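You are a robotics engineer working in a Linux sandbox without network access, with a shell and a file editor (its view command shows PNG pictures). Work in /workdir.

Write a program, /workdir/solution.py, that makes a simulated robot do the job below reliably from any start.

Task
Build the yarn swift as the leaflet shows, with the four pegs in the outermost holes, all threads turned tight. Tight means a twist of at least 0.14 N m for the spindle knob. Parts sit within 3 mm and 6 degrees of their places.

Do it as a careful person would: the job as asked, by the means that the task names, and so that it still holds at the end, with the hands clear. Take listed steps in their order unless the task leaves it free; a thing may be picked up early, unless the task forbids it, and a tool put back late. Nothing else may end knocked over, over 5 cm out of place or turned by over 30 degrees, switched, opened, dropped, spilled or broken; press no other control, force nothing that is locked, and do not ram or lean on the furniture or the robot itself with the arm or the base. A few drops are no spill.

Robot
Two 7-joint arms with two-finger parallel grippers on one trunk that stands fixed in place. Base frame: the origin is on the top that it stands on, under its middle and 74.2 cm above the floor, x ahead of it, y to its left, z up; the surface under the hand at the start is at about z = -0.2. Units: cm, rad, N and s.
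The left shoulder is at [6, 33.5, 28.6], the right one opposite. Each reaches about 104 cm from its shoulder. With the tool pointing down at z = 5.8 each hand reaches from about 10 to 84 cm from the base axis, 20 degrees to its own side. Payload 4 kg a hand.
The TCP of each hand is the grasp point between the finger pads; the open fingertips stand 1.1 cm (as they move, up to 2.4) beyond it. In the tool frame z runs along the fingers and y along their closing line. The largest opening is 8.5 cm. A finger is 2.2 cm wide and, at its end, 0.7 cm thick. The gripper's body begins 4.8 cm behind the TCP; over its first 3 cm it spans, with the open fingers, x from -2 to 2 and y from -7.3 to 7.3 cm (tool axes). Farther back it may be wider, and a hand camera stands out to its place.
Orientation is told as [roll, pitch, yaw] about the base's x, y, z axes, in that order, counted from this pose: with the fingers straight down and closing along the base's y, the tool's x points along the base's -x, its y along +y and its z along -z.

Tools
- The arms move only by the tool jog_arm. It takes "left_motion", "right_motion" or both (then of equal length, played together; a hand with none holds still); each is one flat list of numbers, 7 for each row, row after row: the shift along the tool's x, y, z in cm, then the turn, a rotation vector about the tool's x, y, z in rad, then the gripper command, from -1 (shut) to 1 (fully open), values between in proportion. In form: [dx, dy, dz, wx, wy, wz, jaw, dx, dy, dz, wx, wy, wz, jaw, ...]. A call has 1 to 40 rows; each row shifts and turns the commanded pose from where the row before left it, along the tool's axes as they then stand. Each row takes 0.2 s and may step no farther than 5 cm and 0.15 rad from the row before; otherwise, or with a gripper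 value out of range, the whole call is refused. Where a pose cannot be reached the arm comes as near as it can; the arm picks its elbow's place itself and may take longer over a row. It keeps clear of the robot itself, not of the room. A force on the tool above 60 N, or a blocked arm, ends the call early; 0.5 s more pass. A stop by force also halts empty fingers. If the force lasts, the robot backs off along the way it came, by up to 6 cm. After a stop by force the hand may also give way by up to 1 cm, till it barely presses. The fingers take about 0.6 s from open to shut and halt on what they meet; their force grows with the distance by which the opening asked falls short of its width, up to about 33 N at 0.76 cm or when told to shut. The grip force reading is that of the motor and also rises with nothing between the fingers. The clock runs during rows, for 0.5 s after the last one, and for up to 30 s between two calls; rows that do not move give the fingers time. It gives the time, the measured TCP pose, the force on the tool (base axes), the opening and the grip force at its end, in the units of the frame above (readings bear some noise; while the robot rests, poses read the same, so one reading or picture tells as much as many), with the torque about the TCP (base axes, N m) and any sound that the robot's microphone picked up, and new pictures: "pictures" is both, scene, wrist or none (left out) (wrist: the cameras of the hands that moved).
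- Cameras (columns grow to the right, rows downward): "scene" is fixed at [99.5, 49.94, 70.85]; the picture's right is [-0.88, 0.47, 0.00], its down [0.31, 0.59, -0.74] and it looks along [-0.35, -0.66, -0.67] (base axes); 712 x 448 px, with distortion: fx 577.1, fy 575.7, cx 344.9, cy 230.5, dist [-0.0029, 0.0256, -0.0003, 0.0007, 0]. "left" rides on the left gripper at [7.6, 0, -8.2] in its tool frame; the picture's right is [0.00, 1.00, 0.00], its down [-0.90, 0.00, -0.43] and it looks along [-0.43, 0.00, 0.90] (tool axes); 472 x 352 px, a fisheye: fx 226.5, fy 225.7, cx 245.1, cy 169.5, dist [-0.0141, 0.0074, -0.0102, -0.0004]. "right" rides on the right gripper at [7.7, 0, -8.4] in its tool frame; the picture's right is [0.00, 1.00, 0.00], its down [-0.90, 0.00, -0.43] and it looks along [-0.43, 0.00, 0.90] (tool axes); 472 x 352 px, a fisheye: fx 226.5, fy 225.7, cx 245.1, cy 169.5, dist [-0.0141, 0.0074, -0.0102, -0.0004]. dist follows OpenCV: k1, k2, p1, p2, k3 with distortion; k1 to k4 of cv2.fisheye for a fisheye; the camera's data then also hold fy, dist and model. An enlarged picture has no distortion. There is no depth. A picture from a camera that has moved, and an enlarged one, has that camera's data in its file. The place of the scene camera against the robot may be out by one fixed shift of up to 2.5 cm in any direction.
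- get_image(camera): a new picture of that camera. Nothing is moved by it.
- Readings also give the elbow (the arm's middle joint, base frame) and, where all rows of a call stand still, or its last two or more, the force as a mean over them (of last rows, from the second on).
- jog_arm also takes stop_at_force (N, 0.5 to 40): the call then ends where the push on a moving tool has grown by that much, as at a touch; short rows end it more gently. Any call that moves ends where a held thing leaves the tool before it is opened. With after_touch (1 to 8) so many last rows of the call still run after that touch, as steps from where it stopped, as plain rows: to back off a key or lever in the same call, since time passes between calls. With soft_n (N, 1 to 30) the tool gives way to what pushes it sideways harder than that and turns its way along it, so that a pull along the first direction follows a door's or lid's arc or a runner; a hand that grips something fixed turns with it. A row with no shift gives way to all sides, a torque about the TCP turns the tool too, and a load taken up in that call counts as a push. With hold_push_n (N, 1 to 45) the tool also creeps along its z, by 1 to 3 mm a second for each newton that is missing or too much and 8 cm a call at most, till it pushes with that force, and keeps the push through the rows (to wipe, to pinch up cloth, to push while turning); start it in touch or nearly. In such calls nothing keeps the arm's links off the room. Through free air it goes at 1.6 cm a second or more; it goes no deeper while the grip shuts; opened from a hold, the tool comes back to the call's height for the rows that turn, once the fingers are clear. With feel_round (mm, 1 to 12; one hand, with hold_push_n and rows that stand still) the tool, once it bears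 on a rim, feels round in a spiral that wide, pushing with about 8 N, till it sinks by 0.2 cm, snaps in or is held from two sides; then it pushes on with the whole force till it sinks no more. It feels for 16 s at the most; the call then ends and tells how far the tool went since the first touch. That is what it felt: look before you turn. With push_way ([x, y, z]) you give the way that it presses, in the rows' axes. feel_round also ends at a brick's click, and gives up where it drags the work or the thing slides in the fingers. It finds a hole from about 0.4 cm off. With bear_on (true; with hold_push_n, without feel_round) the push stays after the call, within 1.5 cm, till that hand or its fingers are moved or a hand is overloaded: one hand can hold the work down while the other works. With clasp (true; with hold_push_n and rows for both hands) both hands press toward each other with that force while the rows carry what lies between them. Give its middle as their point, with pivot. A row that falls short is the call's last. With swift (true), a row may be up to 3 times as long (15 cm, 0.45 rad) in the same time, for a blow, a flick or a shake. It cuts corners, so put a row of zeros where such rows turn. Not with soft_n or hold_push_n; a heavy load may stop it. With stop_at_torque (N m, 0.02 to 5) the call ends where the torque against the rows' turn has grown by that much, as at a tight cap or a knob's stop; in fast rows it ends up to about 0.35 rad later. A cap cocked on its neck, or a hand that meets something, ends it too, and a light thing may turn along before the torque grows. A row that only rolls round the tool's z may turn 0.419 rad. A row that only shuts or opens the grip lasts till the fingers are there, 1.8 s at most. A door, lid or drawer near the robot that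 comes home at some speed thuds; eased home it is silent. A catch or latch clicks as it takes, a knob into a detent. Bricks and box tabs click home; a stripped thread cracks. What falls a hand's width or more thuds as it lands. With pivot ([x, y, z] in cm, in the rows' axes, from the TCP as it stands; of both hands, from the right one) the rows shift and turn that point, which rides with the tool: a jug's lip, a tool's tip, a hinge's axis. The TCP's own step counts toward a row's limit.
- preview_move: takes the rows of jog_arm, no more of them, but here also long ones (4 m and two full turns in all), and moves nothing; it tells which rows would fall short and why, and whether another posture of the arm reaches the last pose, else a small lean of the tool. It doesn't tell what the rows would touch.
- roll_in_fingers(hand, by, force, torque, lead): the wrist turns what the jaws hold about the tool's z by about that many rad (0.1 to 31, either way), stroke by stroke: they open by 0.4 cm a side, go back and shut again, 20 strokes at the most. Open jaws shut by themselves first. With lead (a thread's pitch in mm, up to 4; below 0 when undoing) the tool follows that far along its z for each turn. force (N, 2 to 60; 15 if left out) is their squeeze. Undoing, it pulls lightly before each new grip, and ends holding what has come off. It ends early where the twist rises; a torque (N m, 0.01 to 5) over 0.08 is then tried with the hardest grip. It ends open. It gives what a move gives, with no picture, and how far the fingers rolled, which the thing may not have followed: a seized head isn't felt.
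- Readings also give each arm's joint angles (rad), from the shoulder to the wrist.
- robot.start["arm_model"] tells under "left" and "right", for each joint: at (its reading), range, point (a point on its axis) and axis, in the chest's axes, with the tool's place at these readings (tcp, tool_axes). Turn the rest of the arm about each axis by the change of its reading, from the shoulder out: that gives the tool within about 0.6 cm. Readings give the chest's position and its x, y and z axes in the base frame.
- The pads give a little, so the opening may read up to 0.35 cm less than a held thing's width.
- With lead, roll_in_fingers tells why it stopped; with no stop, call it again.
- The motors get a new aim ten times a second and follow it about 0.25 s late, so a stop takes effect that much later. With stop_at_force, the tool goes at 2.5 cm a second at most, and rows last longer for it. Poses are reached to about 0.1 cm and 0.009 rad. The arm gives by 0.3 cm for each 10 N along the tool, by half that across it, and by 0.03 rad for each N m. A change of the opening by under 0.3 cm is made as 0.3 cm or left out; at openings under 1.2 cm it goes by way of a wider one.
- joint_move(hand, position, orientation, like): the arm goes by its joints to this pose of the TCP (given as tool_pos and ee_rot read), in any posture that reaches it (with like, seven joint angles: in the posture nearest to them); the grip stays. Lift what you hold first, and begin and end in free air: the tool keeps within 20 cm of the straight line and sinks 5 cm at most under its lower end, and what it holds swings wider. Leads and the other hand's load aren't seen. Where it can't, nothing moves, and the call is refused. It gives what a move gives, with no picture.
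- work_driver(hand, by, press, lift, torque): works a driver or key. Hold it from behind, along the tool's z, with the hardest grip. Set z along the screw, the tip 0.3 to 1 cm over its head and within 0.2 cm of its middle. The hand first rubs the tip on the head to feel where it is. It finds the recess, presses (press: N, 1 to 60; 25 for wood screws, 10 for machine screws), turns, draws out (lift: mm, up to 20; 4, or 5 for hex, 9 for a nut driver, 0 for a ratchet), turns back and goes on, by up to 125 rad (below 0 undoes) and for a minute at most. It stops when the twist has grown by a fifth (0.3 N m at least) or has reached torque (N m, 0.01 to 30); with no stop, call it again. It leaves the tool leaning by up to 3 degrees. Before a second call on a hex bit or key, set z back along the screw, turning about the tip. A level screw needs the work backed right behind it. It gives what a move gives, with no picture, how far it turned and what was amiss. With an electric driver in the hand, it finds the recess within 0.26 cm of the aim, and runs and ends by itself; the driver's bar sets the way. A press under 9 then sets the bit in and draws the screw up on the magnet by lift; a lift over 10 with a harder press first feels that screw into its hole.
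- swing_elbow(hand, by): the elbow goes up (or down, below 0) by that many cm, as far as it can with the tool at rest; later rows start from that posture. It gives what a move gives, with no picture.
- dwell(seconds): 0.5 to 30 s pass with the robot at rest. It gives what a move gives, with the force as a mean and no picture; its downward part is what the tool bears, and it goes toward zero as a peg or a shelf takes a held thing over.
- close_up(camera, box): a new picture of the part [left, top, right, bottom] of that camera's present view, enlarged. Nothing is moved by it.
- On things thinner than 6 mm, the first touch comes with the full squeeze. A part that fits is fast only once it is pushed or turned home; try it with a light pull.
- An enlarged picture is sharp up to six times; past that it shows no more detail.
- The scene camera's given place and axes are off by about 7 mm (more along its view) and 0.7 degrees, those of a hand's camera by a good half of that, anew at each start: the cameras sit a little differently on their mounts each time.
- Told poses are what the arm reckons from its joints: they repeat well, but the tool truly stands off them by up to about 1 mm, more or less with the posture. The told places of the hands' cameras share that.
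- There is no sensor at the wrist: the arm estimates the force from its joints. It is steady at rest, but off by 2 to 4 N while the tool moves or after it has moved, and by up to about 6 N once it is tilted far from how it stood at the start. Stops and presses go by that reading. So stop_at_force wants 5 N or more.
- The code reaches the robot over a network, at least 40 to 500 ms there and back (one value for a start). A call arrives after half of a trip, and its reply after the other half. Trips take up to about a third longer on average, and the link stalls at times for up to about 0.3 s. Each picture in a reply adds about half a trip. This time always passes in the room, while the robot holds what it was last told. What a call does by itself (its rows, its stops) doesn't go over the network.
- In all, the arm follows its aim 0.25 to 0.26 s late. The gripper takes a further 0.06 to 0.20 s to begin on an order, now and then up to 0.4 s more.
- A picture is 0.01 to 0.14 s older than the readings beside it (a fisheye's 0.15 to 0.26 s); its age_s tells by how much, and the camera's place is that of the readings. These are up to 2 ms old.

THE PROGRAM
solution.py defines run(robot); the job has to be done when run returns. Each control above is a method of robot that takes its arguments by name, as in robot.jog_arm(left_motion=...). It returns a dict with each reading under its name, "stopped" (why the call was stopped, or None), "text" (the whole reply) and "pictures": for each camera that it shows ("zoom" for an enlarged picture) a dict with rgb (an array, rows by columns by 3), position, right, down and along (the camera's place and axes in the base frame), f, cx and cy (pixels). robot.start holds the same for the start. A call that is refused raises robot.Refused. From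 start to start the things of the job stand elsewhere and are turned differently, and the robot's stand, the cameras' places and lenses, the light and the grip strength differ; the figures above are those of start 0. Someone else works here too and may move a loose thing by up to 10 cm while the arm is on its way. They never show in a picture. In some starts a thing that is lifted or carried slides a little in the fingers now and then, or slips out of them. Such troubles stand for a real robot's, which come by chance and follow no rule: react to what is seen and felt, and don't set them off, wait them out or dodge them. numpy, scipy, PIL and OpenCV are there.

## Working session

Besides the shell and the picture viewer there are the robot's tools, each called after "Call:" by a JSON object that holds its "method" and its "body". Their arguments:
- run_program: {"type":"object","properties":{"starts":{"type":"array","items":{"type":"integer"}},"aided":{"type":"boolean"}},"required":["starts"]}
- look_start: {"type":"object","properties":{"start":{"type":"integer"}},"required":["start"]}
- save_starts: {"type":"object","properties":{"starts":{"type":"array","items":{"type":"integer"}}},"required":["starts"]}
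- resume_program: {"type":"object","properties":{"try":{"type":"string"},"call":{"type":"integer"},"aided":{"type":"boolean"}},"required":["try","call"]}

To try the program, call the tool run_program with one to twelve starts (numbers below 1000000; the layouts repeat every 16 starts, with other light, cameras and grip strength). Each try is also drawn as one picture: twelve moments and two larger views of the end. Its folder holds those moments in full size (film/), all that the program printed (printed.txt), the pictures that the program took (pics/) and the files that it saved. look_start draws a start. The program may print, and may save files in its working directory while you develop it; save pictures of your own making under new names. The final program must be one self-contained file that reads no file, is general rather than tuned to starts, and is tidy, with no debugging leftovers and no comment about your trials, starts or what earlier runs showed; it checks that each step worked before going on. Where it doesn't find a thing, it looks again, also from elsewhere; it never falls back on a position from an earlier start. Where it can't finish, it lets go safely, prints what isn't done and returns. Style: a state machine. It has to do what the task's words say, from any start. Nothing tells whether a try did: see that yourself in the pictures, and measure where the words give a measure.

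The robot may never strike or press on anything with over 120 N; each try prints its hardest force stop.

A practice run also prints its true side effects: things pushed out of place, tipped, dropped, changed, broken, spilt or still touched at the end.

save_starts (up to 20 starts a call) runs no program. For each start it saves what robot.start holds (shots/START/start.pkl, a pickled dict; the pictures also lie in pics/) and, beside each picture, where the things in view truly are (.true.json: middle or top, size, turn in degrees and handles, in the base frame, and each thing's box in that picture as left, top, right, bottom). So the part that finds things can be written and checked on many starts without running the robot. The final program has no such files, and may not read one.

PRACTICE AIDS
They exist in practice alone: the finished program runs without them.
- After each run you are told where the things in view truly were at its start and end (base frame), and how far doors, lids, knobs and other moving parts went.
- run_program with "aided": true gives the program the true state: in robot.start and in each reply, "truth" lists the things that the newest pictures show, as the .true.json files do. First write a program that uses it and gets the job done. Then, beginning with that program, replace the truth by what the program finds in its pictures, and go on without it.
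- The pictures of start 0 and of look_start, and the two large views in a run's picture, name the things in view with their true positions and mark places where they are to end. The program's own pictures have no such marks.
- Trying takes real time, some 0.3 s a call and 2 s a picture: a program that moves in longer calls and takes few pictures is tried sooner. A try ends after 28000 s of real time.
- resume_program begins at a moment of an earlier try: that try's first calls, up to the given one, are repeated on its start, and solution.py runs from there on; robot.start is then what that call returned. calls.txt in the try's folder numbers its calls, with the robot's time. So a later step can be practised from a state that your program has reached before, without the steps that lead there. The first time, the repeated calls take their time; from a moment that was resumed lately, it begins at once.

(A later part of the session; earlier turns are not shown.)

```bash
cd /workdir && wc -l src/*.py && cat src/h_job.py
```

```text
   97 src/a_head.py
  257 src/b_shapes.py
   90 src/c_view.py
   65 src/d1_calib.py
   83 src/d2_fit.py
  146 src/d3_find.py
  176 src/e_arm.py
  261 src/f_bench.py
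  166 src/g_crew.py
  344 src/h_job.py
 1685 total
# ---------------------------------------------------------------- the job

MOST_TRIES = 12
TIGHT = 0.2
WRIST_RANGE = 2.3


def way_out(tool):
    """The most upward direction in which the fingers can leave a part."""
    return unit(Z - tool[2, 1] * tool[:3, 1])


class Job:
    """The state machine. Each state does one step, checks it and returns the next state.

    `name` is the part in work, `goal` the pose that it is to end in and `host` what it goes onto there.
    """

    def __init__(self, robot):
        self.robot, self.crew, self.tries = robot, Crew(robot), Counter()
        self.name, self.views = "board", []
        self.bench = self.plan = self.goal = self.host = None

    def run(self):
        state = self.survey
        while state:
            try:
                self.robot.tag = f"{state.__name__} {self.name}"; note("==", len(self.robot.log), self.robot.tag); _S[len(self.robot.log)] = self.robot.tag, snapshot(self)  # dev
                state = state()
            except (Setback, self.robot.Refused) as trouble:
                print(f"{self.name}: {trouble}")
                note("SETBACK", trouble)  # dev
                self.tries[self.name] += 1
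                state = self.recover if self.tries[self.name] < MOST_TRIES else self.give_up

    # ---- states

    def survey(self):
        self.views = self.crew.survey()
        self.bench = self.crew.bench
        for peg, place in zip(PEGS, self.bench.rack_places()):
            self.bench.parts[peg] = Body(self.bench.kit["peg"], place)
        return self.take_stock

    def take_stock(self):
        self.views += [self.crew.overlook(point) for point in self.crew.lookouts()[:3]]
        for self.name in ("base", "pale arm", "dark arm", "cross foot", "collar", "bush", "knob"):
            if self.name not in self.bench.parts:
                self.crew.locate(self.name, self.views)
        self.views = []
        return self.choose

    def choose(self):
        """Plan for the next part of the leaflet, or for one that lies in its way."""
        self.crew.locate_swift()
        if not self.left_to_do():
            return self.finish
        due = self.left_to_do()[0]
        self.name = (self.bench.in_the_way(due) + [due])[0]
        self.crew.locate(self.name)
        self.plan = plan_for(self.crew.arms, self.bench, self.name, self.name == due)
        note("plan", self.name, self.plan.arm.side, self.plan.final, round(self.plan.cost, 1), self.plan.pick[:3, 3], self.plan.put[:3, 3])  # dev
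        return self.reach

    def reach(self):
        """Bring the open hand over the part, and see that it still lies there."""
        plan, body = self.plan, self.bench.parts[self.name]
        hand = np.vstack([*hand_skin(WIDE_OPEN), *hand_skin(plan.opening)])
        rise = self.bench.relief().lift(apply(plan.pick, hand), 2.0, 1.6)
        self.crew.travel(plan.arm, shifted(plan.pick, rise * way_out(plan.pick)))
        turn = 0.3 / body.shape.half.max() * (isinstance(body.shape, Bar) or tilt(body.pose) > 0.2)
        seen = fit(body, [self.arm.look()], (0.4, 0.4, 0), turn * Z, self.bench.without(self.name), pose(body.middle))
        note("reach", seen.middle - body.middle, round(seen.support, 2))  # dev
        if seen.support < 0.8 * SURE or norm(seen.middle - body.middle) > 0.5:
            raise Setback("it is no longer where it was")
        plan.pick = seen.pose @ inverse(body.pose) @ plan.pick
        self.bench.parts[self.name] = seen
        return self.grip

    def grip(self):
        arm, plan, body = self.arm, self.plan, self.bench.parts[self.name]
        up = way_out(plan.pick)
        arm.go(shifted(plan.pick, (arm.aim - plan.pick)[:3, 3] @ up * up), opening=plan.opening)
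        arm.move(plan.pick, step=0.5, rest=3, stop_at_force=10)
        if norm((arm.tool - plan.pick)[:3, 3]) > 0.4:
            raise Setback("the fingers didn't get down to it")
        arm.move(opening=0)
        arm.load = self.bench.parts.pop(self.name).at(inverse(plan.pick) @ body.pose)
        self.goal = plan.put @ arm.load.pose
        self.feel_load()
        off_goal = at_height((body.pose - self.goal)[:3, 3], 0)
        if self.name == "knob" and plan.final and norm(off_goal) < 0.5:
            self.goal = shifted(self.goal, off_goal)
            return self.screw_on
        arm.go(shifted(arm.aim, (0.6 - body.shape.bottom) * up), step=0.5)
        self.feel_load()
        return self.align if plan.final else self.lay_down

    def lay_down(self):
        arm = self.arm
        self.crew.travel(arm, self.over(2.0))
        arm.load = self.load_in([arm.close_up(self.held.middle, 8.0)])
        arm.go(self.over(2.0))
        arm.move(self.over(0.0), step=0.25, stop_at_force=6)
        self.let_go()
        self.tries[self.name] += 1
        return self.choose if self.tries[self.name] < MOST_TRIES else self.give_up

    def align(self):
        """Measure the held part and its seat in the same pictures, taken from either side."""
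        arm, views, since_slide = self.arm, [], 0
        near_side = np.copysign(SIDESTEP, (inverse(self.over(0.0)) @ arm.aim)[1, 3])
        for side in (near_side, -near_side):
            self.crew.travel(arm, self.over(self.clearance() + 1.1) @ pose(side * Y))
            self.feel_load()
            views.append(arm.close_up([self.mouth(), self.held.place, apply(self.held.pose, arm.load.shape.top * Z)], 3.0))
            seen = self.load_in(views[-1:])
            if norm(seen.place - arm.load.place) > 0.5:
                arm.load, since_slide = seen, len(views) - 1
        arm.load, self.goal = self.load_in(views[since_slide:]), self.seat_in(views)
        if arm.strain(self.over(self.clearance())) == np.inf:
            raise Setback("it has slid too far in the fingers")
        return self.enter

    def enter(self):
        """Start the part on the spindle or in its hole, and see that nothing was pushed aside by that."""
        arm, before = self.arm, self.arm.load
        touch = self.clearance() - before.shape.half[2] * (isinstance(before.shape, Bar) and before.shape.notch < 0)
        arm.go(self.over(self.clearance() + 1.0), step=2.0)
        arm.go(self.over(touch + 0.5), step=1.0)
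        arm.move(self.over(touch - 0.9), step=0.15, stop_at_force=6)
        self.feel_load()
        depth = touch - self.height()
        note("enter depth", round(depth, 2), (arm.tool - self.over(0))[:2, 3], arm.force)  # dev
        if self.name == "knob":
            return self.screw_on if depth > 0.2 else self.lift_off
        views = [arm.close_up([self.mouth(), self.held.middle], 4.0)]
        seen = self.load_in(views)
        depth -= norm(seen.place - before.place)
        if self.name in PEGS:
            depth += (fit(self.host, views, (0.1, 0.1, 0.6), 0, self.bench.without(*ARMS)).place - self.host.place)[2]
        note("net depth", round(depth, 2))  # dev
        if depth > 0.45:
            return self.lower
        arm.load = seen
        return self.lift_off

    def lower(self):
        for _ in range(2):
            self.arm.move(self.over(0.0 if self.name in PEGS else -0.15), step=0.25, stop_at_force=7)
            self.feel_load()
            note("lower", (self.arm.tool - self.over(0))[:3, 3], self.arm.force)  # dev
            if self.height() < 0.6:
                self.let_go()
                return self.check
        return self.lift_off

    def lift_off(self):
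        """The part didn't go on: take it off for another try."""
        self.arm.go(shifted(self.arm.aim, (self.clearance() + 1.2 - self.height()) * Z), step=0.8)
        if self.tries[self.name] % 3 == 2:
            raise Setback("it doesn't go on in this grip")
        self.tries[self.name] += 1
        return self.align

    def screw_on(self):
        """Turn the knob down stroke by stroke, until it stands up to a twist."""
        arm, axis, torque = self.arm, self.goal[:3, 3], 0.0
        wound_up = tool_pose(at_height(axis, self.over(0.0)[2, 3]), bearing(axis - arm.shoulder) + WRIST_RANGE)
        self.bench.parts["knob"], arm.load = arm.load.at(self.goal), None
        for _ in range(30):
            stroke = 0.2 if torque > TIGHT / 2 else arm.twist(arm.aim) + WRIST_RANGE
            arm.screw(axis, stroke, 0.135, 6, stop_at_torque=0.25)
            arm.screw(axis, 0.13, 0.04, 8)
            # The torque reading has an offset, which shows once the fingers are open.
            torque = arm.steady_torque()
            note("stroke", round(arm.twist(arm.aim), 2), round(arm.roll, 2), (arm.tool - wound_up)[:3, 3], arm.gap)  # dev
            arm.move(opening=self.plan.opening)
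            torque -= arm.steady_torque()
            note("torque", round(torque, 2))  # dev
            if torque > TIGHT:
                self.crew.locate_swift()
                self.goal = self.bench.parts["knob"].pose = self.bench.seats("knob")[0]
                return self.check
            arm.go(wound_up)
            arm.move(opening=0)
            if arm.gap < grip_width(self.bench.kit["knob"]) - 0.6:
                raise Setback("it is no longer on the spindle")
        raise Setback("it doesn't get tight")

    def check(self):
        """See that the part sits in its place."""
        bench, name, body = self.bench, self.name, self.bench.parts[self.name]
        views = self.crew.close_ups(body)
        seen = seat = body.at(self.host_in(views).pose @ self.goal)
        for doubt in (0.7, 0.15):
            seen = fit(seen, views, (0.05, 0.05, doubt), 0.03 * doubt * Z, bench.without(name))
        note("check", seen.middle - seat.middle, round(colour_match(kind_of(name), seen, views), 2), round(seen.support, 2))  # dev
        if seen.support * colour_match(kind_of(name), seen, views) < 0.7 * SURE:
            raise Setback("it isn't in its place")
        if seen.place[2] > max(seat.place[2], body.place[2]) + 0.3:
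            bench.parts[name] = seen
            raise Setback("it doesn't sit right")
        bench.fitted.append(name)
        return self.choose

    def recover(self):
        """Take stock of the hand after a setback."""
        arm = self.arm
        if arm.load and self.holding():
            return self.replan
        if arm.load:
            over_seat = self.plan.final and self.name != "knob" and norm((self.held.pose - self.goal)[:2, 3]) < 0.6
            if not over_seat:
                self.goal = shifted(self.held.pose, (self.bench.board.place[2] - self.held.skin[:, 2].min()) * Z)
            self.let_go()
            return self.check if over_seat else self.choose
        if arm.opening == 0:
            arm.move(opening=self.plan.opening)
        arm.untangle()
        return self.survey if not self.bench else self.take_stock if self.views else self.choose

    def replan(self):
        """Find a new way for a part that is still held: to its place or, for a new grip, aside."""
        arm, bench, name = self.arm, self.bench, self.name
        self.crew.locate_swift()
        persist = self.plan.final and self.tries[name] % 3 > 0
        for final in (True,) * persist + (False,) + (True,) * self.plan.final:
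            for goal in bench.seats(name) if final else bench.lay_bys(name):
                ends = [goal @ turn for turn in symmetries(name, arm.load.shape)]
                _, best, opening = best_stance(arm, ends, inverse(arm.load.pose), bench.relief(),
                                               grip_width(arm.load.shape), leeway(final), 0.0)
                if best is not None:
                    self.goal, self.plan.final, self.plan.opening = ends[best], final, opening
                    return self.align if final else self.lay_down
        return self.set_down

    def set_down(self):
        """Put the part on whatever is under it."""
        self.arm.move(shifted(self.arm.aim, -20 * Z), step=0.5, stop_at_force=6)
        self.goal = self.held.pose
        self.let_go()
        return self.choose if self.tries[self.name] < MOST_TRIES else self.give_up

    def give_up(self):
        arm = self.arm
        if arm.load and self.holding():
            return self.set_down
        arm.move(opening=max(arm.opening, arm.gap + 1.0))
        arm.move(shifted(arm.aim, max(0, 26 - arm.aim[2, 3]) * Z))
        print("Not done: " + ", ".join(self.left_to_do() or ["the last check"]))
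        return None

    def finish(self):
        self.crew.travel(self.arm, self.arm.rest_pose())
        print("The swift is built.")
        return None

    # ---- what the states share

    @property
    def arm(self):
        return self.crew.active

    @property
    def held(self):
        """The held part in the base frame."""
        return self.arm.load.at(self.arm.tool @ self.arm.load.pose)

    def left_to_do(self):
        return [name for name in (*STACK, *PEGS) if not self.bench or name not in self.bench.fitted]

    def over(self, height):
        """The tool's pose with the held part that high over its goal."""
        return shifted(self.goal @ inverse(self.arm.load.pose), height * Z)

    def height(self):
        return (self.held.pose - self.goal)[2, 3]

    def mouth(self):
        """Where the part has to go on or in: the spindle's tip, or the top of a peg's hole."""
        if self.name in PEGS:
            return self.goal[:3, 3]
        base = self.bench.parts["base"]
        seated = self.bench.as_in_leaflet(self.name)
        return apply(base.pose, self.bench.kit["spindle"].top * Z) + seated.at(self.goal).middle - seated.middle

    def clearance(self):
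        """How high over its goal the held part is clear of that."""
        return self.mouth()[2] - self.arm.load.at(self.goal).skin[:, 2].min()

    def holding(self):
        return -0.45 < self.arm.gap - grip_width(self.arm.load.shape) < 0.9

    def feel_load(self):
        if not self.holding():
            raise Setback("it isn't in the fingers")

    def let_go(self):
        self.arm.move(opening=max(self.plan.opening, self.arm.gap + 0.7, 2 * self.arm.load.shape.half[1] + 0.5))
        self.bench.parts[self.name], self.arm.load = self.arm.load.at(self.goal), None

    def load_in(self, views):
        """The held part as the views show it. It can slide along the pads and turn between them."""
        before, views, found = self.arm.load, [view.in_hand() for view in views], []
        fingers, pinch = finger_bodies(grip_width(before.shape) + 0.06), pose(1.5 * Z, swing(Z, -self.arm.tool[2, :3]))
        for sideways, downward in ((0.15, 0.15), (0.02, 0.6), (0.6, 0.6)):
            load = fit(before, views, (sideways, 0.1, downward), (0.01, downward / 4, 0.01), fingers, pinch)
            found.append(fit(load, views, (0.15, 0.1, 0.15), (0.01, 0.04, 0.01), fingers, pinch))
        load = max(found, key=lambda body: body.support / (1 + 0.3 * norm(body.middle - before.middle)))
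        note("load", load.place - before.place, rotvec(load.pose @ inverse(before.pose)), round(load.support, 2))  # dev
        return load if load.support > 0.7 * SURE else before

    def host_in(self, views):
        """What the part goes onto, as one body whose pose is how the views show it to have moved."""
        host, about = self.bench.host(self.name, self.goal), pose(self.mouth())
        others = [body for body in self.bench.without() if body not in host.shape.bodies]
        for doubt in (0.5, 0.15):
            host = fit(host, views, (doubt, doubt, 0.2), doubt / 15 * Z, others, host.pose @ about)
        note("host", apply(host.pose, about[:3, 3]) - about[:3, 3], rotvec(host.pose), round(host.support, 2))  # dev
        if host.support < 0.7 * SURE:
            raise Setback("its seat isn't where it was")
        return host

    def seat_in(self, views):
        """The goal as the views show it."""
        bench, self.host = self.bench, self.host_in(views)
        motion = self.host.pose
        if self.name not in PEGS:
            spindle = Body(bench.kit["spindle"], motion @ bench.parts["base"].pose)
            tip = fit(spindle, views, 0.06, 0, [self.host])
            note("tip", tip.place - spindle.place, round(tip.support, 2))  # dev
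            motion = shifted(motion, tip.place - spindle.place)
        if self.name == "pale arm":
            dark = fit(bench.joined(["dark arm"]).at(motion), views, 0.15, 0.03 * Z, about=pose(self.mouth()))
            note("dark", rotvec(dark.pose @ inverse(motion)), round(dark.support, 2))  # dev
            if dark.support < 0.8 * SURE:
                raise Setback("the dark arm has turned")
            motion = turn_about(tip.place, rotvec(dark.pose @ inverse(motion))) @ motion
        return motion @ self.goal


def run(robot):
    Job(robot).run()
```

```bash
cd /workdir && cat src/f_bench.py src/g_crew.py
```

```text
# ---------------------------------------------------------------- the bench

# The leaflet: height of each part's seat on the spindle (at scale 1) and its turn against the base.
STACK = {"cross foot": (0.0, np.pi / 2), "bush": (2.0, 0), "dark arm": (4.8, np.pi / 4),
         "pale arm": (4.8, 3 * np.pi / 4), "collar": (6.8, 0), "knob": (8.0, 0)}
PEGS = ("peg 1", "peg 2", "peg 3", "peg 4")
ARMS = ("dark arm", "pale arm")


def kind_of(name):
    return "peg" if name in PEGS else name


class Relief:
    """Heights of all that is on the board. Slopes round it stand for the leaflet and other things."""

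    CELL = 0.2
    CORNER = np.array([-80, -50])

    def __init__(self, board, bodies, slopes=True):
        self.frame, self.widened = inverse(board.pose), {}
        x, y = np.meshgrid(*[np.arange(low, -low, self.CELL, dtype=np.float32) for low in self.CORNER])
        behind = np.sign(self.frame[1, 3]) * y - board.shape.half[1] - 2.5
        beyond = np.abs(x) - board.shape.half[0] - 6
        self.heights = np.float32(slopes * np.maximum(np.clip(2.3 * behind, 0, 29), np.clip(beyond, 0, 15)) - 0.9)
        skins = [apply(self.frame, solid.skin) for body in bodies for solid in body.solids()]
        for skin in sorted(skins, key=lambda points: points[:, 2].max()):
            cv2.fillConvexPoly(self.heights, cv2.convexHull(self.cells(skin)), skin[:, 2].max())

    def cells(self, points):
        cells = np.round((points[:, :2] - self.CORNER) / self.CELL).astype(np.int32)
        return np.clip(cells, 0, np.int32(self.heights.shape[::-1]) - 1)

    def lift(self, points, beside, above):
        """How far the points must rise to be that far beside or above everything."""
        if beside not in self.widened:
            size = 2 * round(beside / self.CELL) + 1
            self.widened[beside] = cv2.dilate(self.heights, cv2.getStructuringElement(cv2.MORPH_ELLIPSE, (size, size)))
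        points = apply(self.frame, points)
        cols, rows = self.cells(points).T
        return np.max(self.widened[beside][rows, cols] + above - points[:, 2])


class Bench:
    """What is known of the board and the parts. `fitted` names those that are built in."""

    def __init__(self, board, scale):
        self.board, self.scale, self.kit = board, scale, kit(scale)
        self.parts, self.fitted = {}, ["base"]

    def without(self, *names):
        return [self.board] + [body for name, body in self.parts.items() if name not in names]

    def around(self, name):
        """What may hide a part, and doesn't move with it."""
        return self.without(name, *(self.fitted if name == "base" else ()))

    def relief(self, *names):
        return Relief(self.board, self.without(*names))

    def ground_under(self, points):
        """The points of felt, or of table beside the board, that lie under these."""
        local = apply(inverse(self.board.pose), points)
        local[..., 2] = -self.scale * np.any(np.abs(local[..., :2]) > self.board.shape.half[:2], axis=-1)
        return apply(self.board.pose, local)

    def ground(self, middle, *half_size):
        return self.ground_under(grid(pose(middle, self.board.pose[:3, :3]), *half_size, 0.25))

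    def settled(self, body):
        """A part that seems nearly level is level, and one nearly on the ground is on it."""
        up = body.pose[:3, 2]
        if abs(up[2]) < 0.99:
            return body
        body = body.turned(swing(up, np.sign(up[2]) * Z))
        sink = self.ground_under(body.middle)[2] - body.skin[:, 2].min()
        return body.at(shifted(body.pose, sink * (abs(sink) < 0.3) * Z))

    def joined(self, names):
        return Body(Group(*[self.parts[name] for name in names]), pose())

    def displace(self, names, motion):
        for name in names:
            self.parts[name] = self.parts[name].at(motion @ self.parts[name].pose)

    def host(self, name, seat):
        """What a part's seat belongs to: an arm for a peg, else the swift as far as it is built."""
        if name in PEGS:
            return self.joined([min(ARMS, key=lambda arm: self.parts[arm].distance(seat[None, :3, 3])[0])])
        return self.joined([other for other in self.fitted if other != name])

    def rack_places(self):
        return [self.board.pose @ pose(self.scale * np.array([37.25, y, 2])) for y in (10.5, 3.5, -3.5, -10.5)]

    def seats(self, name):
        """The poses in which a part may be fitted; of the pegs' holes, the farthest from the rack first."""
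        if name in PEGS:
            holes = [self.parts[arm].pose @ pose(self.scale * np.array([x, 0, 2])) for arm in ARMS for x in (18, -18)]
            taken = [self.parts[peg].place for peg in PEGS if peg in self.fitted and peg != name]
            holes = [hole for hole in holes if all(norm(hole[:3, 3] - place) > 8 for place in taken)]
            return sorted(holes, key=lambda hole: hole[:3, 3] @ self.board.pose[:3, 0])
        if name == "pale arm":
            return [self.parts["dark arm"].pose @ pose(turn=np.pi / 2 * Z)]
        return [self.as_in_leaflet(name).pose]

    def as_in_leaflet(self, name):
        height, turn = STACK[name]
        return Body(self.kit[name], self.parts["base"].pose @ pose(self.scale * height * Z, turn * Z))

    def in_the_way(self, name):
        """Loose parts that lie where this one goes, or so near that they could not be gripped afterwards."""
        if not isinstance(self.kit[kind_of(name)], Bar):
            return []
        seated = self.as_in_leaflet(name)
        relief, room = Relief(self.board, [seated], False), 3.4 + 0.7 * STACK[name][0]
        return [other for other in STACK if other != name and other not in self.fitted and
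                max(relief.lift(self.parts[other].skin, 2.2, 0) * (name == "cross foot"),
                    relief.lift(self.parts[other].place[None], room, 0)) > 1]

    def lay_bys(self, name):
        """Poses on free felt between the arms: first upright, then lying in various directions."""
        shape, board = self.kit[kind_of(name)], self.board
        swift = [self.as_in_leaflet(bar) for bar in ("cross foot",) + ARMS * (name in ("collar", "knob"))]
        relief, later = self.relief(name), Relief(board, swift, False)
        spots = grid(board.pose, *(board.shape.half[:2] - (10, 3.5)), 1).reshape(-1, 3)
        spots = spots[np.argsort(norm(spots - (board.place[0] - 2, 0, 0)))]
        yaws = np.arange(0, 2 * np.pi, np.pi / 4) + bearing(board.pose[:3, 0])
        if isinstance(shape, Bar):
            attitudes = [(0, yaw) for yaw in yaws[:4]]
        else:
            attitudes = [(0, 0)] * (name not in PEGS) + [(np.pi / 2, yaw) for yaw in yaws]
        for (roll, yaw), room in product(attitudes, (4.0, 2.4, 1.2)):
            body = resting(shape, pose(turn=yaw * Z)[:3, :3] @ pose(turn=roll * X)[:3, :3])
            skin = body.skin
            for spot in spots:
                if relief.lift(skin + spot, room, 0) < 0.1 and later.lift(skin + spot, 2.2 * len(swift), 0) < 0.1:
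                    yield shifted(body.pose, spot)
                    break


# ---------------------------------------------------------------- planning

LEANS = (0.0, 0.15, 0.35, 0.55, 0.8, -0.3, -0.55, -0.8)
SIDESTEP = 4.0
BEST_LEAN = {"collar": 0.15, "knob": 0.0, "peg": 0.15}


@dataclass
class Plan:
    """The tool poses at which to pick a part and to put it, in its final place or aside."""
    cost: float
    arm: Arm
    pick: np.ndarray
    put: np.ndarray
    opening: float
    final: bool


def grip_width(shape):
    if isinstance(shape, Bar):
        return 2 * shape.half[1]
    return 2 * (shape.radius - shape.distance(np.array([shape.radius * X + shape.top / 2 * Z]))[0])


def grips(name, shape, final):
    """Tool poses in a part's frame, with their costs, in series from deep to shallow."""
    leans, shifts = ((0.0,), (0.0,)) if final and name == "knob" else (LEANS, (0.0, 0.5, -0.5))
    offsets = (0.0, 3.9, 6.0, 9.0)[final:] if isinstance(shape, Bar) else (0.0,)
    tip = fingertip(grip_width(shape))
    for lean, offset, shift in product(leans, offsets, shifts):
        pinch = tool_pose((-offset, 0, shape.top / 2), 0, lean)
        cost = 2 * abs(lean - BEST_LEAN.get(kind_of(name), 0.35)) + 0.4 * (offset - offsets[0] + abs(shift))
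        yield [(cost + 3 * (0.8 - depth) ** 2, pinch @ pose((shift, 0, depth - tip)))
               for depth in np.arange(0.8, -0.35, -0.1)]


def symmetries(name, shape):
    """The turns that leave a part as it was."""
    spins = [pose(turn=2 * np.pi * k * Z) for k in np.linspace(0, 1, 2 if isinstance(shape, Bar) else 24, False)]
    if name in ("bush", "collar"):
        spins += [pose(shape.top * Z, np.pi * X) @ spin for spin in spins]
    return spins


def leeway(final):
    """The room to move that the arm needs round a pose: it looks at a final place from either side."""
    return SIDESTEP if final else 1.0


def crowding(relief, tool, width):
    """The cost of having the hand at a pose, and the opening that there is room for."""
    fingers, _ = hand_skin(width)
    if relief.lift(apply(tool, fingers), 0.2, 0.24) < 0:
        for cost, play, beside in ((0.0, 1.6, 1.0), (0.4, 1.6, 0.4), (1.5, 0.7, 0.2)):
            fingers, rest = (apply(tool, points) for points in hand_skin(width + play))
            if relief.lift(fingers, beside, 0.24) < 0 and relief.lift(rest, 1.2, 0.9) < 0:
                return cost, width + play
    return np.inf, None


def best_stance(arm, frames, grip, relief, width, leeway=0.0):
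    """Of a part's like poses, the one that suits a grip best: cost, that pose's number, opening."""
    best = np.inf, None, None
    for number, frame in enumerate(frames):
        tool = frame @ grip
        if tool[2, 2] < -0.5:
            cost = arm.strain(tool, leeway) + 2 * abs(tool[2, 1]) + 0.5 * (1 + tool[2, 2])
            if cost < best[0]:
                extra, opening = crowding(relief, tool, width)
                if cost + extra < best[0]:
                    best = cost + extra, number, opening
    return best


def plan_move(arms, relief, name, body, goals, final):
    """The best way to bring a part to one of the goals in one grip, or None."""
    turns, width, plans = symmetries(name, body.shape), grip_width(body.shape), []
    starts, ends = [body.pose @ turn for turn in turns], [goal @ turn for goal in goals for turn in turns]
    for arm, depths in product(arms, grips(name, body.shape, final)):
        for cost, grip in depths:
            if any(plan.cost < cost for plan in plans):
                break
            pick_cost, pick, opening = best_stance(arm, starts, grip, relief, width)
            put_cost, put, room = best_stance(arm, ends * (pick is not None), grip, relief, width, leeway(final))
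            if put is not None:
                cost += pick_cost + put_cost
                plans.append(Plan(cost, arm, starts[pick] @ grip, ends[put] @ grip, min(opening, room), final))
                break
    return min(plans, key=lambda plan: plan.cost, default=None)


def plan_for(arms, bench, name, due):
    """A plan to fit a part or, where it isn't due or one grip won't do, to lay it down better."""
    body, relief = bench.parts[name], bench.relief(name)
    seats = bench.seats(name)[:1] if due else [bench.as_in_leaflet(name).pose]

    def plan(start, goals, final=False):
        return plan_move(arms, relief, name, body.at(start), goals, final)

    direct = due and plan(body.pose, seats, True)
    if direct:
        return direct
    lay_bys = list(bench.lay_bys(name))
    upright = [lay_by for lay_by in lay_bys if tilt(lay_by) < 0.1]
    # A part that leans out of reach is gripped as if it stood straighter; it settles when let go.
    righting = swing(body.pose[:3, 2], Z)
    turns = [share * righting for share in ((0, 0.5, 0.75, 1.0) if 0.1 < norm(righting) < 0.7 else (0,))]
    options = []
    for lay_by in lay_bys:
        if options and tilt(lay_by) > 0.1 and upright:
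            break
        onward = plan(lay_by, seats, True) or tilt(lay_by) > 0.1 and plan(lay_by, upright)
        for turn in turns if onward else ():
            found = plan(body.turned(turn).pose, [shifted(lay_by, norm(turn) * body.shape.half[1] * Z)])
            if found:
                options.append((found.cost + onward.cost + 3 * norm(turn) ** 0.3, found))
    if not options:
        raise Setback(f"the {name} can't be gripped where it is")
    return min(options, key=lambda option: option[0])[1]


# ---------------------------------------------------------------- moving and looking about

SURE = 0.3
CALIBRATION_VIEWS = ((-1.9, 0.4, 28, 12), (-1.0, -0.15, 23, 18), (0.0, 0.35, 23, 18),
                     (1.0, -0.15, 23, 18), (1.9, 0.4, 28, 26))


class Crew:
    """Both arms at the bench. One works while the other waits aside."""

    def __init__(self, robot):
        self.arms = Arm(robot, "left"), Arm(robot, "right")
        self.active, self.bench = self.arms[1], None

    def survey(self):
        """Find the board and calibrate the cameras on it. Returns the views taken."""
        views = [arm.first_view for arm in self.arms]
        for arm in self.arms:
            arm.untangle()
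            arm.go(shifted(arm.aim, max(0, 28 - arm.aim[2, 3]) * Z), tool_pose((50, 26 * arm.sign, 33), 0, 0.15))
            views.append(arm.look())
        board, _ = find_board(views, 0.5, 0.4)
        heights = []
        for number, arm in enumerate(self.arms):
            other = self.arms[1 - number]
            other.go(shifted(other.aim, max(0, 28 - other.aim[2, 3]) * Z), other.rest_pose())
            taken, along = [], X * np.sign(board.pose[1, 0]) * arm.sign
            for twist, lean, distance, offset in CALIBRATION_VIEWS:
                tool = arm.viewpoint(apply(board.pose, offset * along), distance, twist * arm.sign, lean)
                arm.go(shifted(tool, max(0, 16 - tool[2, 3]) * Z))
                taken.append(arm.look())
            arm.fix, height = calibrate(taken, board)
            for view in views[number:4:2]:
                view.pose = view.told @ arm.fix
            views += taken
            heights.append(height)
        self.bench = Bench(*find_board(views, np.mean(heights), 0.0))
        return views

    def travel(self, arm, goal):
        """Take a hand and its load to a pose, over whatever is in the way."""
        if arm is not self.active:
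            self.travel(self.active, self.active.rest_pose())
            self.active = arm
        relief, hull = self.bench.relief(), arm.hull()
        step, margin = (2.0, 1.2) if arm.load else (3.0, 2.0)
        path = [arm.aim] + arm.route(arm.aim, [goal], step)
        straight = np.array([tool[2, 3] for tool in path])
        needed = straight + [relief.lift(apply(tool, hull), margin, 0.8 * margin) for tool in path]
        needed = np.maximum(needed, straight.min() if arm.load else straight)
        needed[[0, -1]] = np.maximum(needed, straight)[[0, -1]]
        apart = np.abs(np.subtract.outer(*[np.arange(len(path))] * 2))
        rises = np.max(needed - step * np.maximum(apart - 1, 0), axis=1) - straight
        path = [shifted(tool, rise * Z) for tool, rise in zip(path, rises)]
        if not arm.load and arm.opening < WIDE_OPEN:
            arm.go(path.pop(0))
            arm.opening = WIDE_OPEN
        arm.go(*path, goal)

    def vantage(self, point, distance):
        """The arm and pose that suit a look at a point from above. A hand with a load does its own looking."""
        relief, options = self.bench.relief(), []
        hulls = {arm: arm.hull() for arm in ([self.active] if self.active.load else self.arms)}
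        for arm, twist, lean in product(hulls, np.linspace(-2, 2, 9), (0.1, 0.35, 0.6)):
            tool = arm.viewpoint(point, distance, twist, lean)
            ends = [tool @ pose(side * Y) for side in (-5, 5)]
            rise = max(0, *[relief.lift(apply(end, hulls[arm]), 2.0, 1.6) for end in ends])
            tool = shifted(tool, rise * Z)
            slant = norm(unit((tool @ arm.mount)[:3, 3] - point)[:2])
            effort = 0.15 * abs(twist - arm.roll) + 0.6 * (arm is not self.active)
            strain = max(arm.strain(shifted(end, rise * Z)) for end in ends)
            options.append((min(strain, 99) + 5 * slant ** 2 + rise / 5 + effort, arm, tool))
        return min(options, key=lambda option: option[0])[1:]

    def overlook(self, point):
        arm, tool = self.vantage(point, 27)
        self.travel(arm, tool)
        return arm.look()

    def close_ups(self, body):
        """Two enlarged pictures of a body from above."""
        arm, tool = self.vantage(body.middle, 17 + 0.45 * body.shape.half.max())
        views = []
        for side in (-5, 5):
            self.travel(arm, tool @ pose(side * Y))
            views.append(arm.close_up(body.skin, 2.0))
        return views

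    def lookouts(self):
        board = self.bench.board
        return [apply(board.pose, board.shape.half * (x, y * np.sign(board.pose[0, 1]), 0))
                for y in (0.6, -0.4) for x in (-0.7, -0.25, 0.2, 0.65)]

    def candidates(self, name, views):
        """Where the views seem to show a part, anywhere on or near the board."""
        bench, kind = self.bench, kind_of(name)
        found = sightings(kind, bench.kit[kind], views, bench.ground(bench.board.place, 52, 28), bench.around(name))
        return [guess for guess in found[:3] if guess.support > 0.75 * SURE]

    def inspect(self, name, guess):
        """Measure a part in close-ups of where it is thought to be. Returns whether it is there."""
        kind, reach, others = kind_of(name), guess.shape.half.max() + 5, self.bench.around(name)
        for _ in range(2):
            views = self.close_ups(guess)
            found = [measure(kind, guess, views, others, (0.5,))]
            found += sightings(kind, guess.shape, views, self.bench.ground(guess.middle, reach, reach), others, 2)[:2]
            body = max((measure(kind, body, views, others, (0.3, 0.15)) for body in found), key=lambda body: body.support)
            note("inspect", name, guess.middle, round(guess.support, 2), "->", body.middle, round(tilt(body.pose), 2), round(body.support, 2))  # dev
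            in_full_view, guess = norm((body.middle - guess.middle)[:2]) < 1.8, body
            if in_full_view or body.support < 0.6 * SURE:
                break
        if body.support > SURE:
            self.bench.parts[name] = self.bench.settled(body)
        return body.support > SURE

    def locate(self, name, views=()):
        """Find a part: where it was last or the views show it, then afresh from all over the board."""
        lookouts, tried = self.lookouts(), []
        for guess in self.candidates(name, views)[:1] if views else [self.bench.parts[name]]:
            if self.inspect(name, guess):
                return
            lookouts = [guess.middle] + sorted(lookouts, key=lambda point: norm(point - guess.middle))
        views = []
        for lookout in lookouts:
            views.append(self.overlook(lookout))
            for guess in self.candidates(name, views):
                if all(norm(guess.middle - place) > 2 for place in tried):
                    if self.inspect(name, guess):
                        return
                    tried.append(guess.middle)
        raise Setback(f"the {name} is nowhere in sight")

    def motion(self, names, views):
        """These parts of the swift as one body, whose pose is how the views show it to have moved."""
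        bench = self.bench
        body, others, axis = bench.joined(names), bench.without(*names), pose(bench.parts["base"].place)
        yaws = np.linspace(-0.72, 0.72, 17) if len(names) > 1 else np.linspace(-1.53, 1.53, 35)
        best = max((fit(body.at(turn_about(axis[:3, 3], yaw * Z)), views, (0.6, 0.6, 0), 0.05 * Z, others, axis)
                    for yaw in yaws), key=lambda found: found.support)
        best = fit(best, views, (0.2, 0.2, 0), 0.02 * Z, others, best.pose @ axis)
        note("swift", names[0], apply(best.pose, axis[:3, 3]), round(np.degrees(rotvec(best.pose)[2]), 1), round(best.support, 2))  # dev
        return best

    def locate_swift(self):
        """Measure where the swift stands, and how its arms are turned."""
        bench = self.bench
        cross = [name for name in bench.fitted if name in ARMS + PEGS]
        stand = [name for name in bench.fitted if name not in cross]
        for _ in range(3):
            views = self.close_ups(bench.joined(stand + cross[:2]))
            found = self.motion(stand, views)
            if found.support > 0.85 * SURE:
                bench.displace(bench.fitted, found.pose)
                if cross:
                    turn = rotvec(self.motion(cross[:2], views).pose)
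                    bench.displace(cross, turn_about(bench.parts["base"].place, turn))
                return
            before = bench.parts["base"].pose
            self.locate("base")
            turn = wrap(rotvec(bench.parts["base"].pose @ inverse(before))[2], np.pi / min(len(stand), 2))
            after = pose(bench.parts["base"].place, turn * Z) @ pose(turn=before[:3, :3])
            bench.parts["base"].pose = before
            bench.displace(bench.fitted, after @ inverse(before))
        raise Setback("the swift can't be made out")
```

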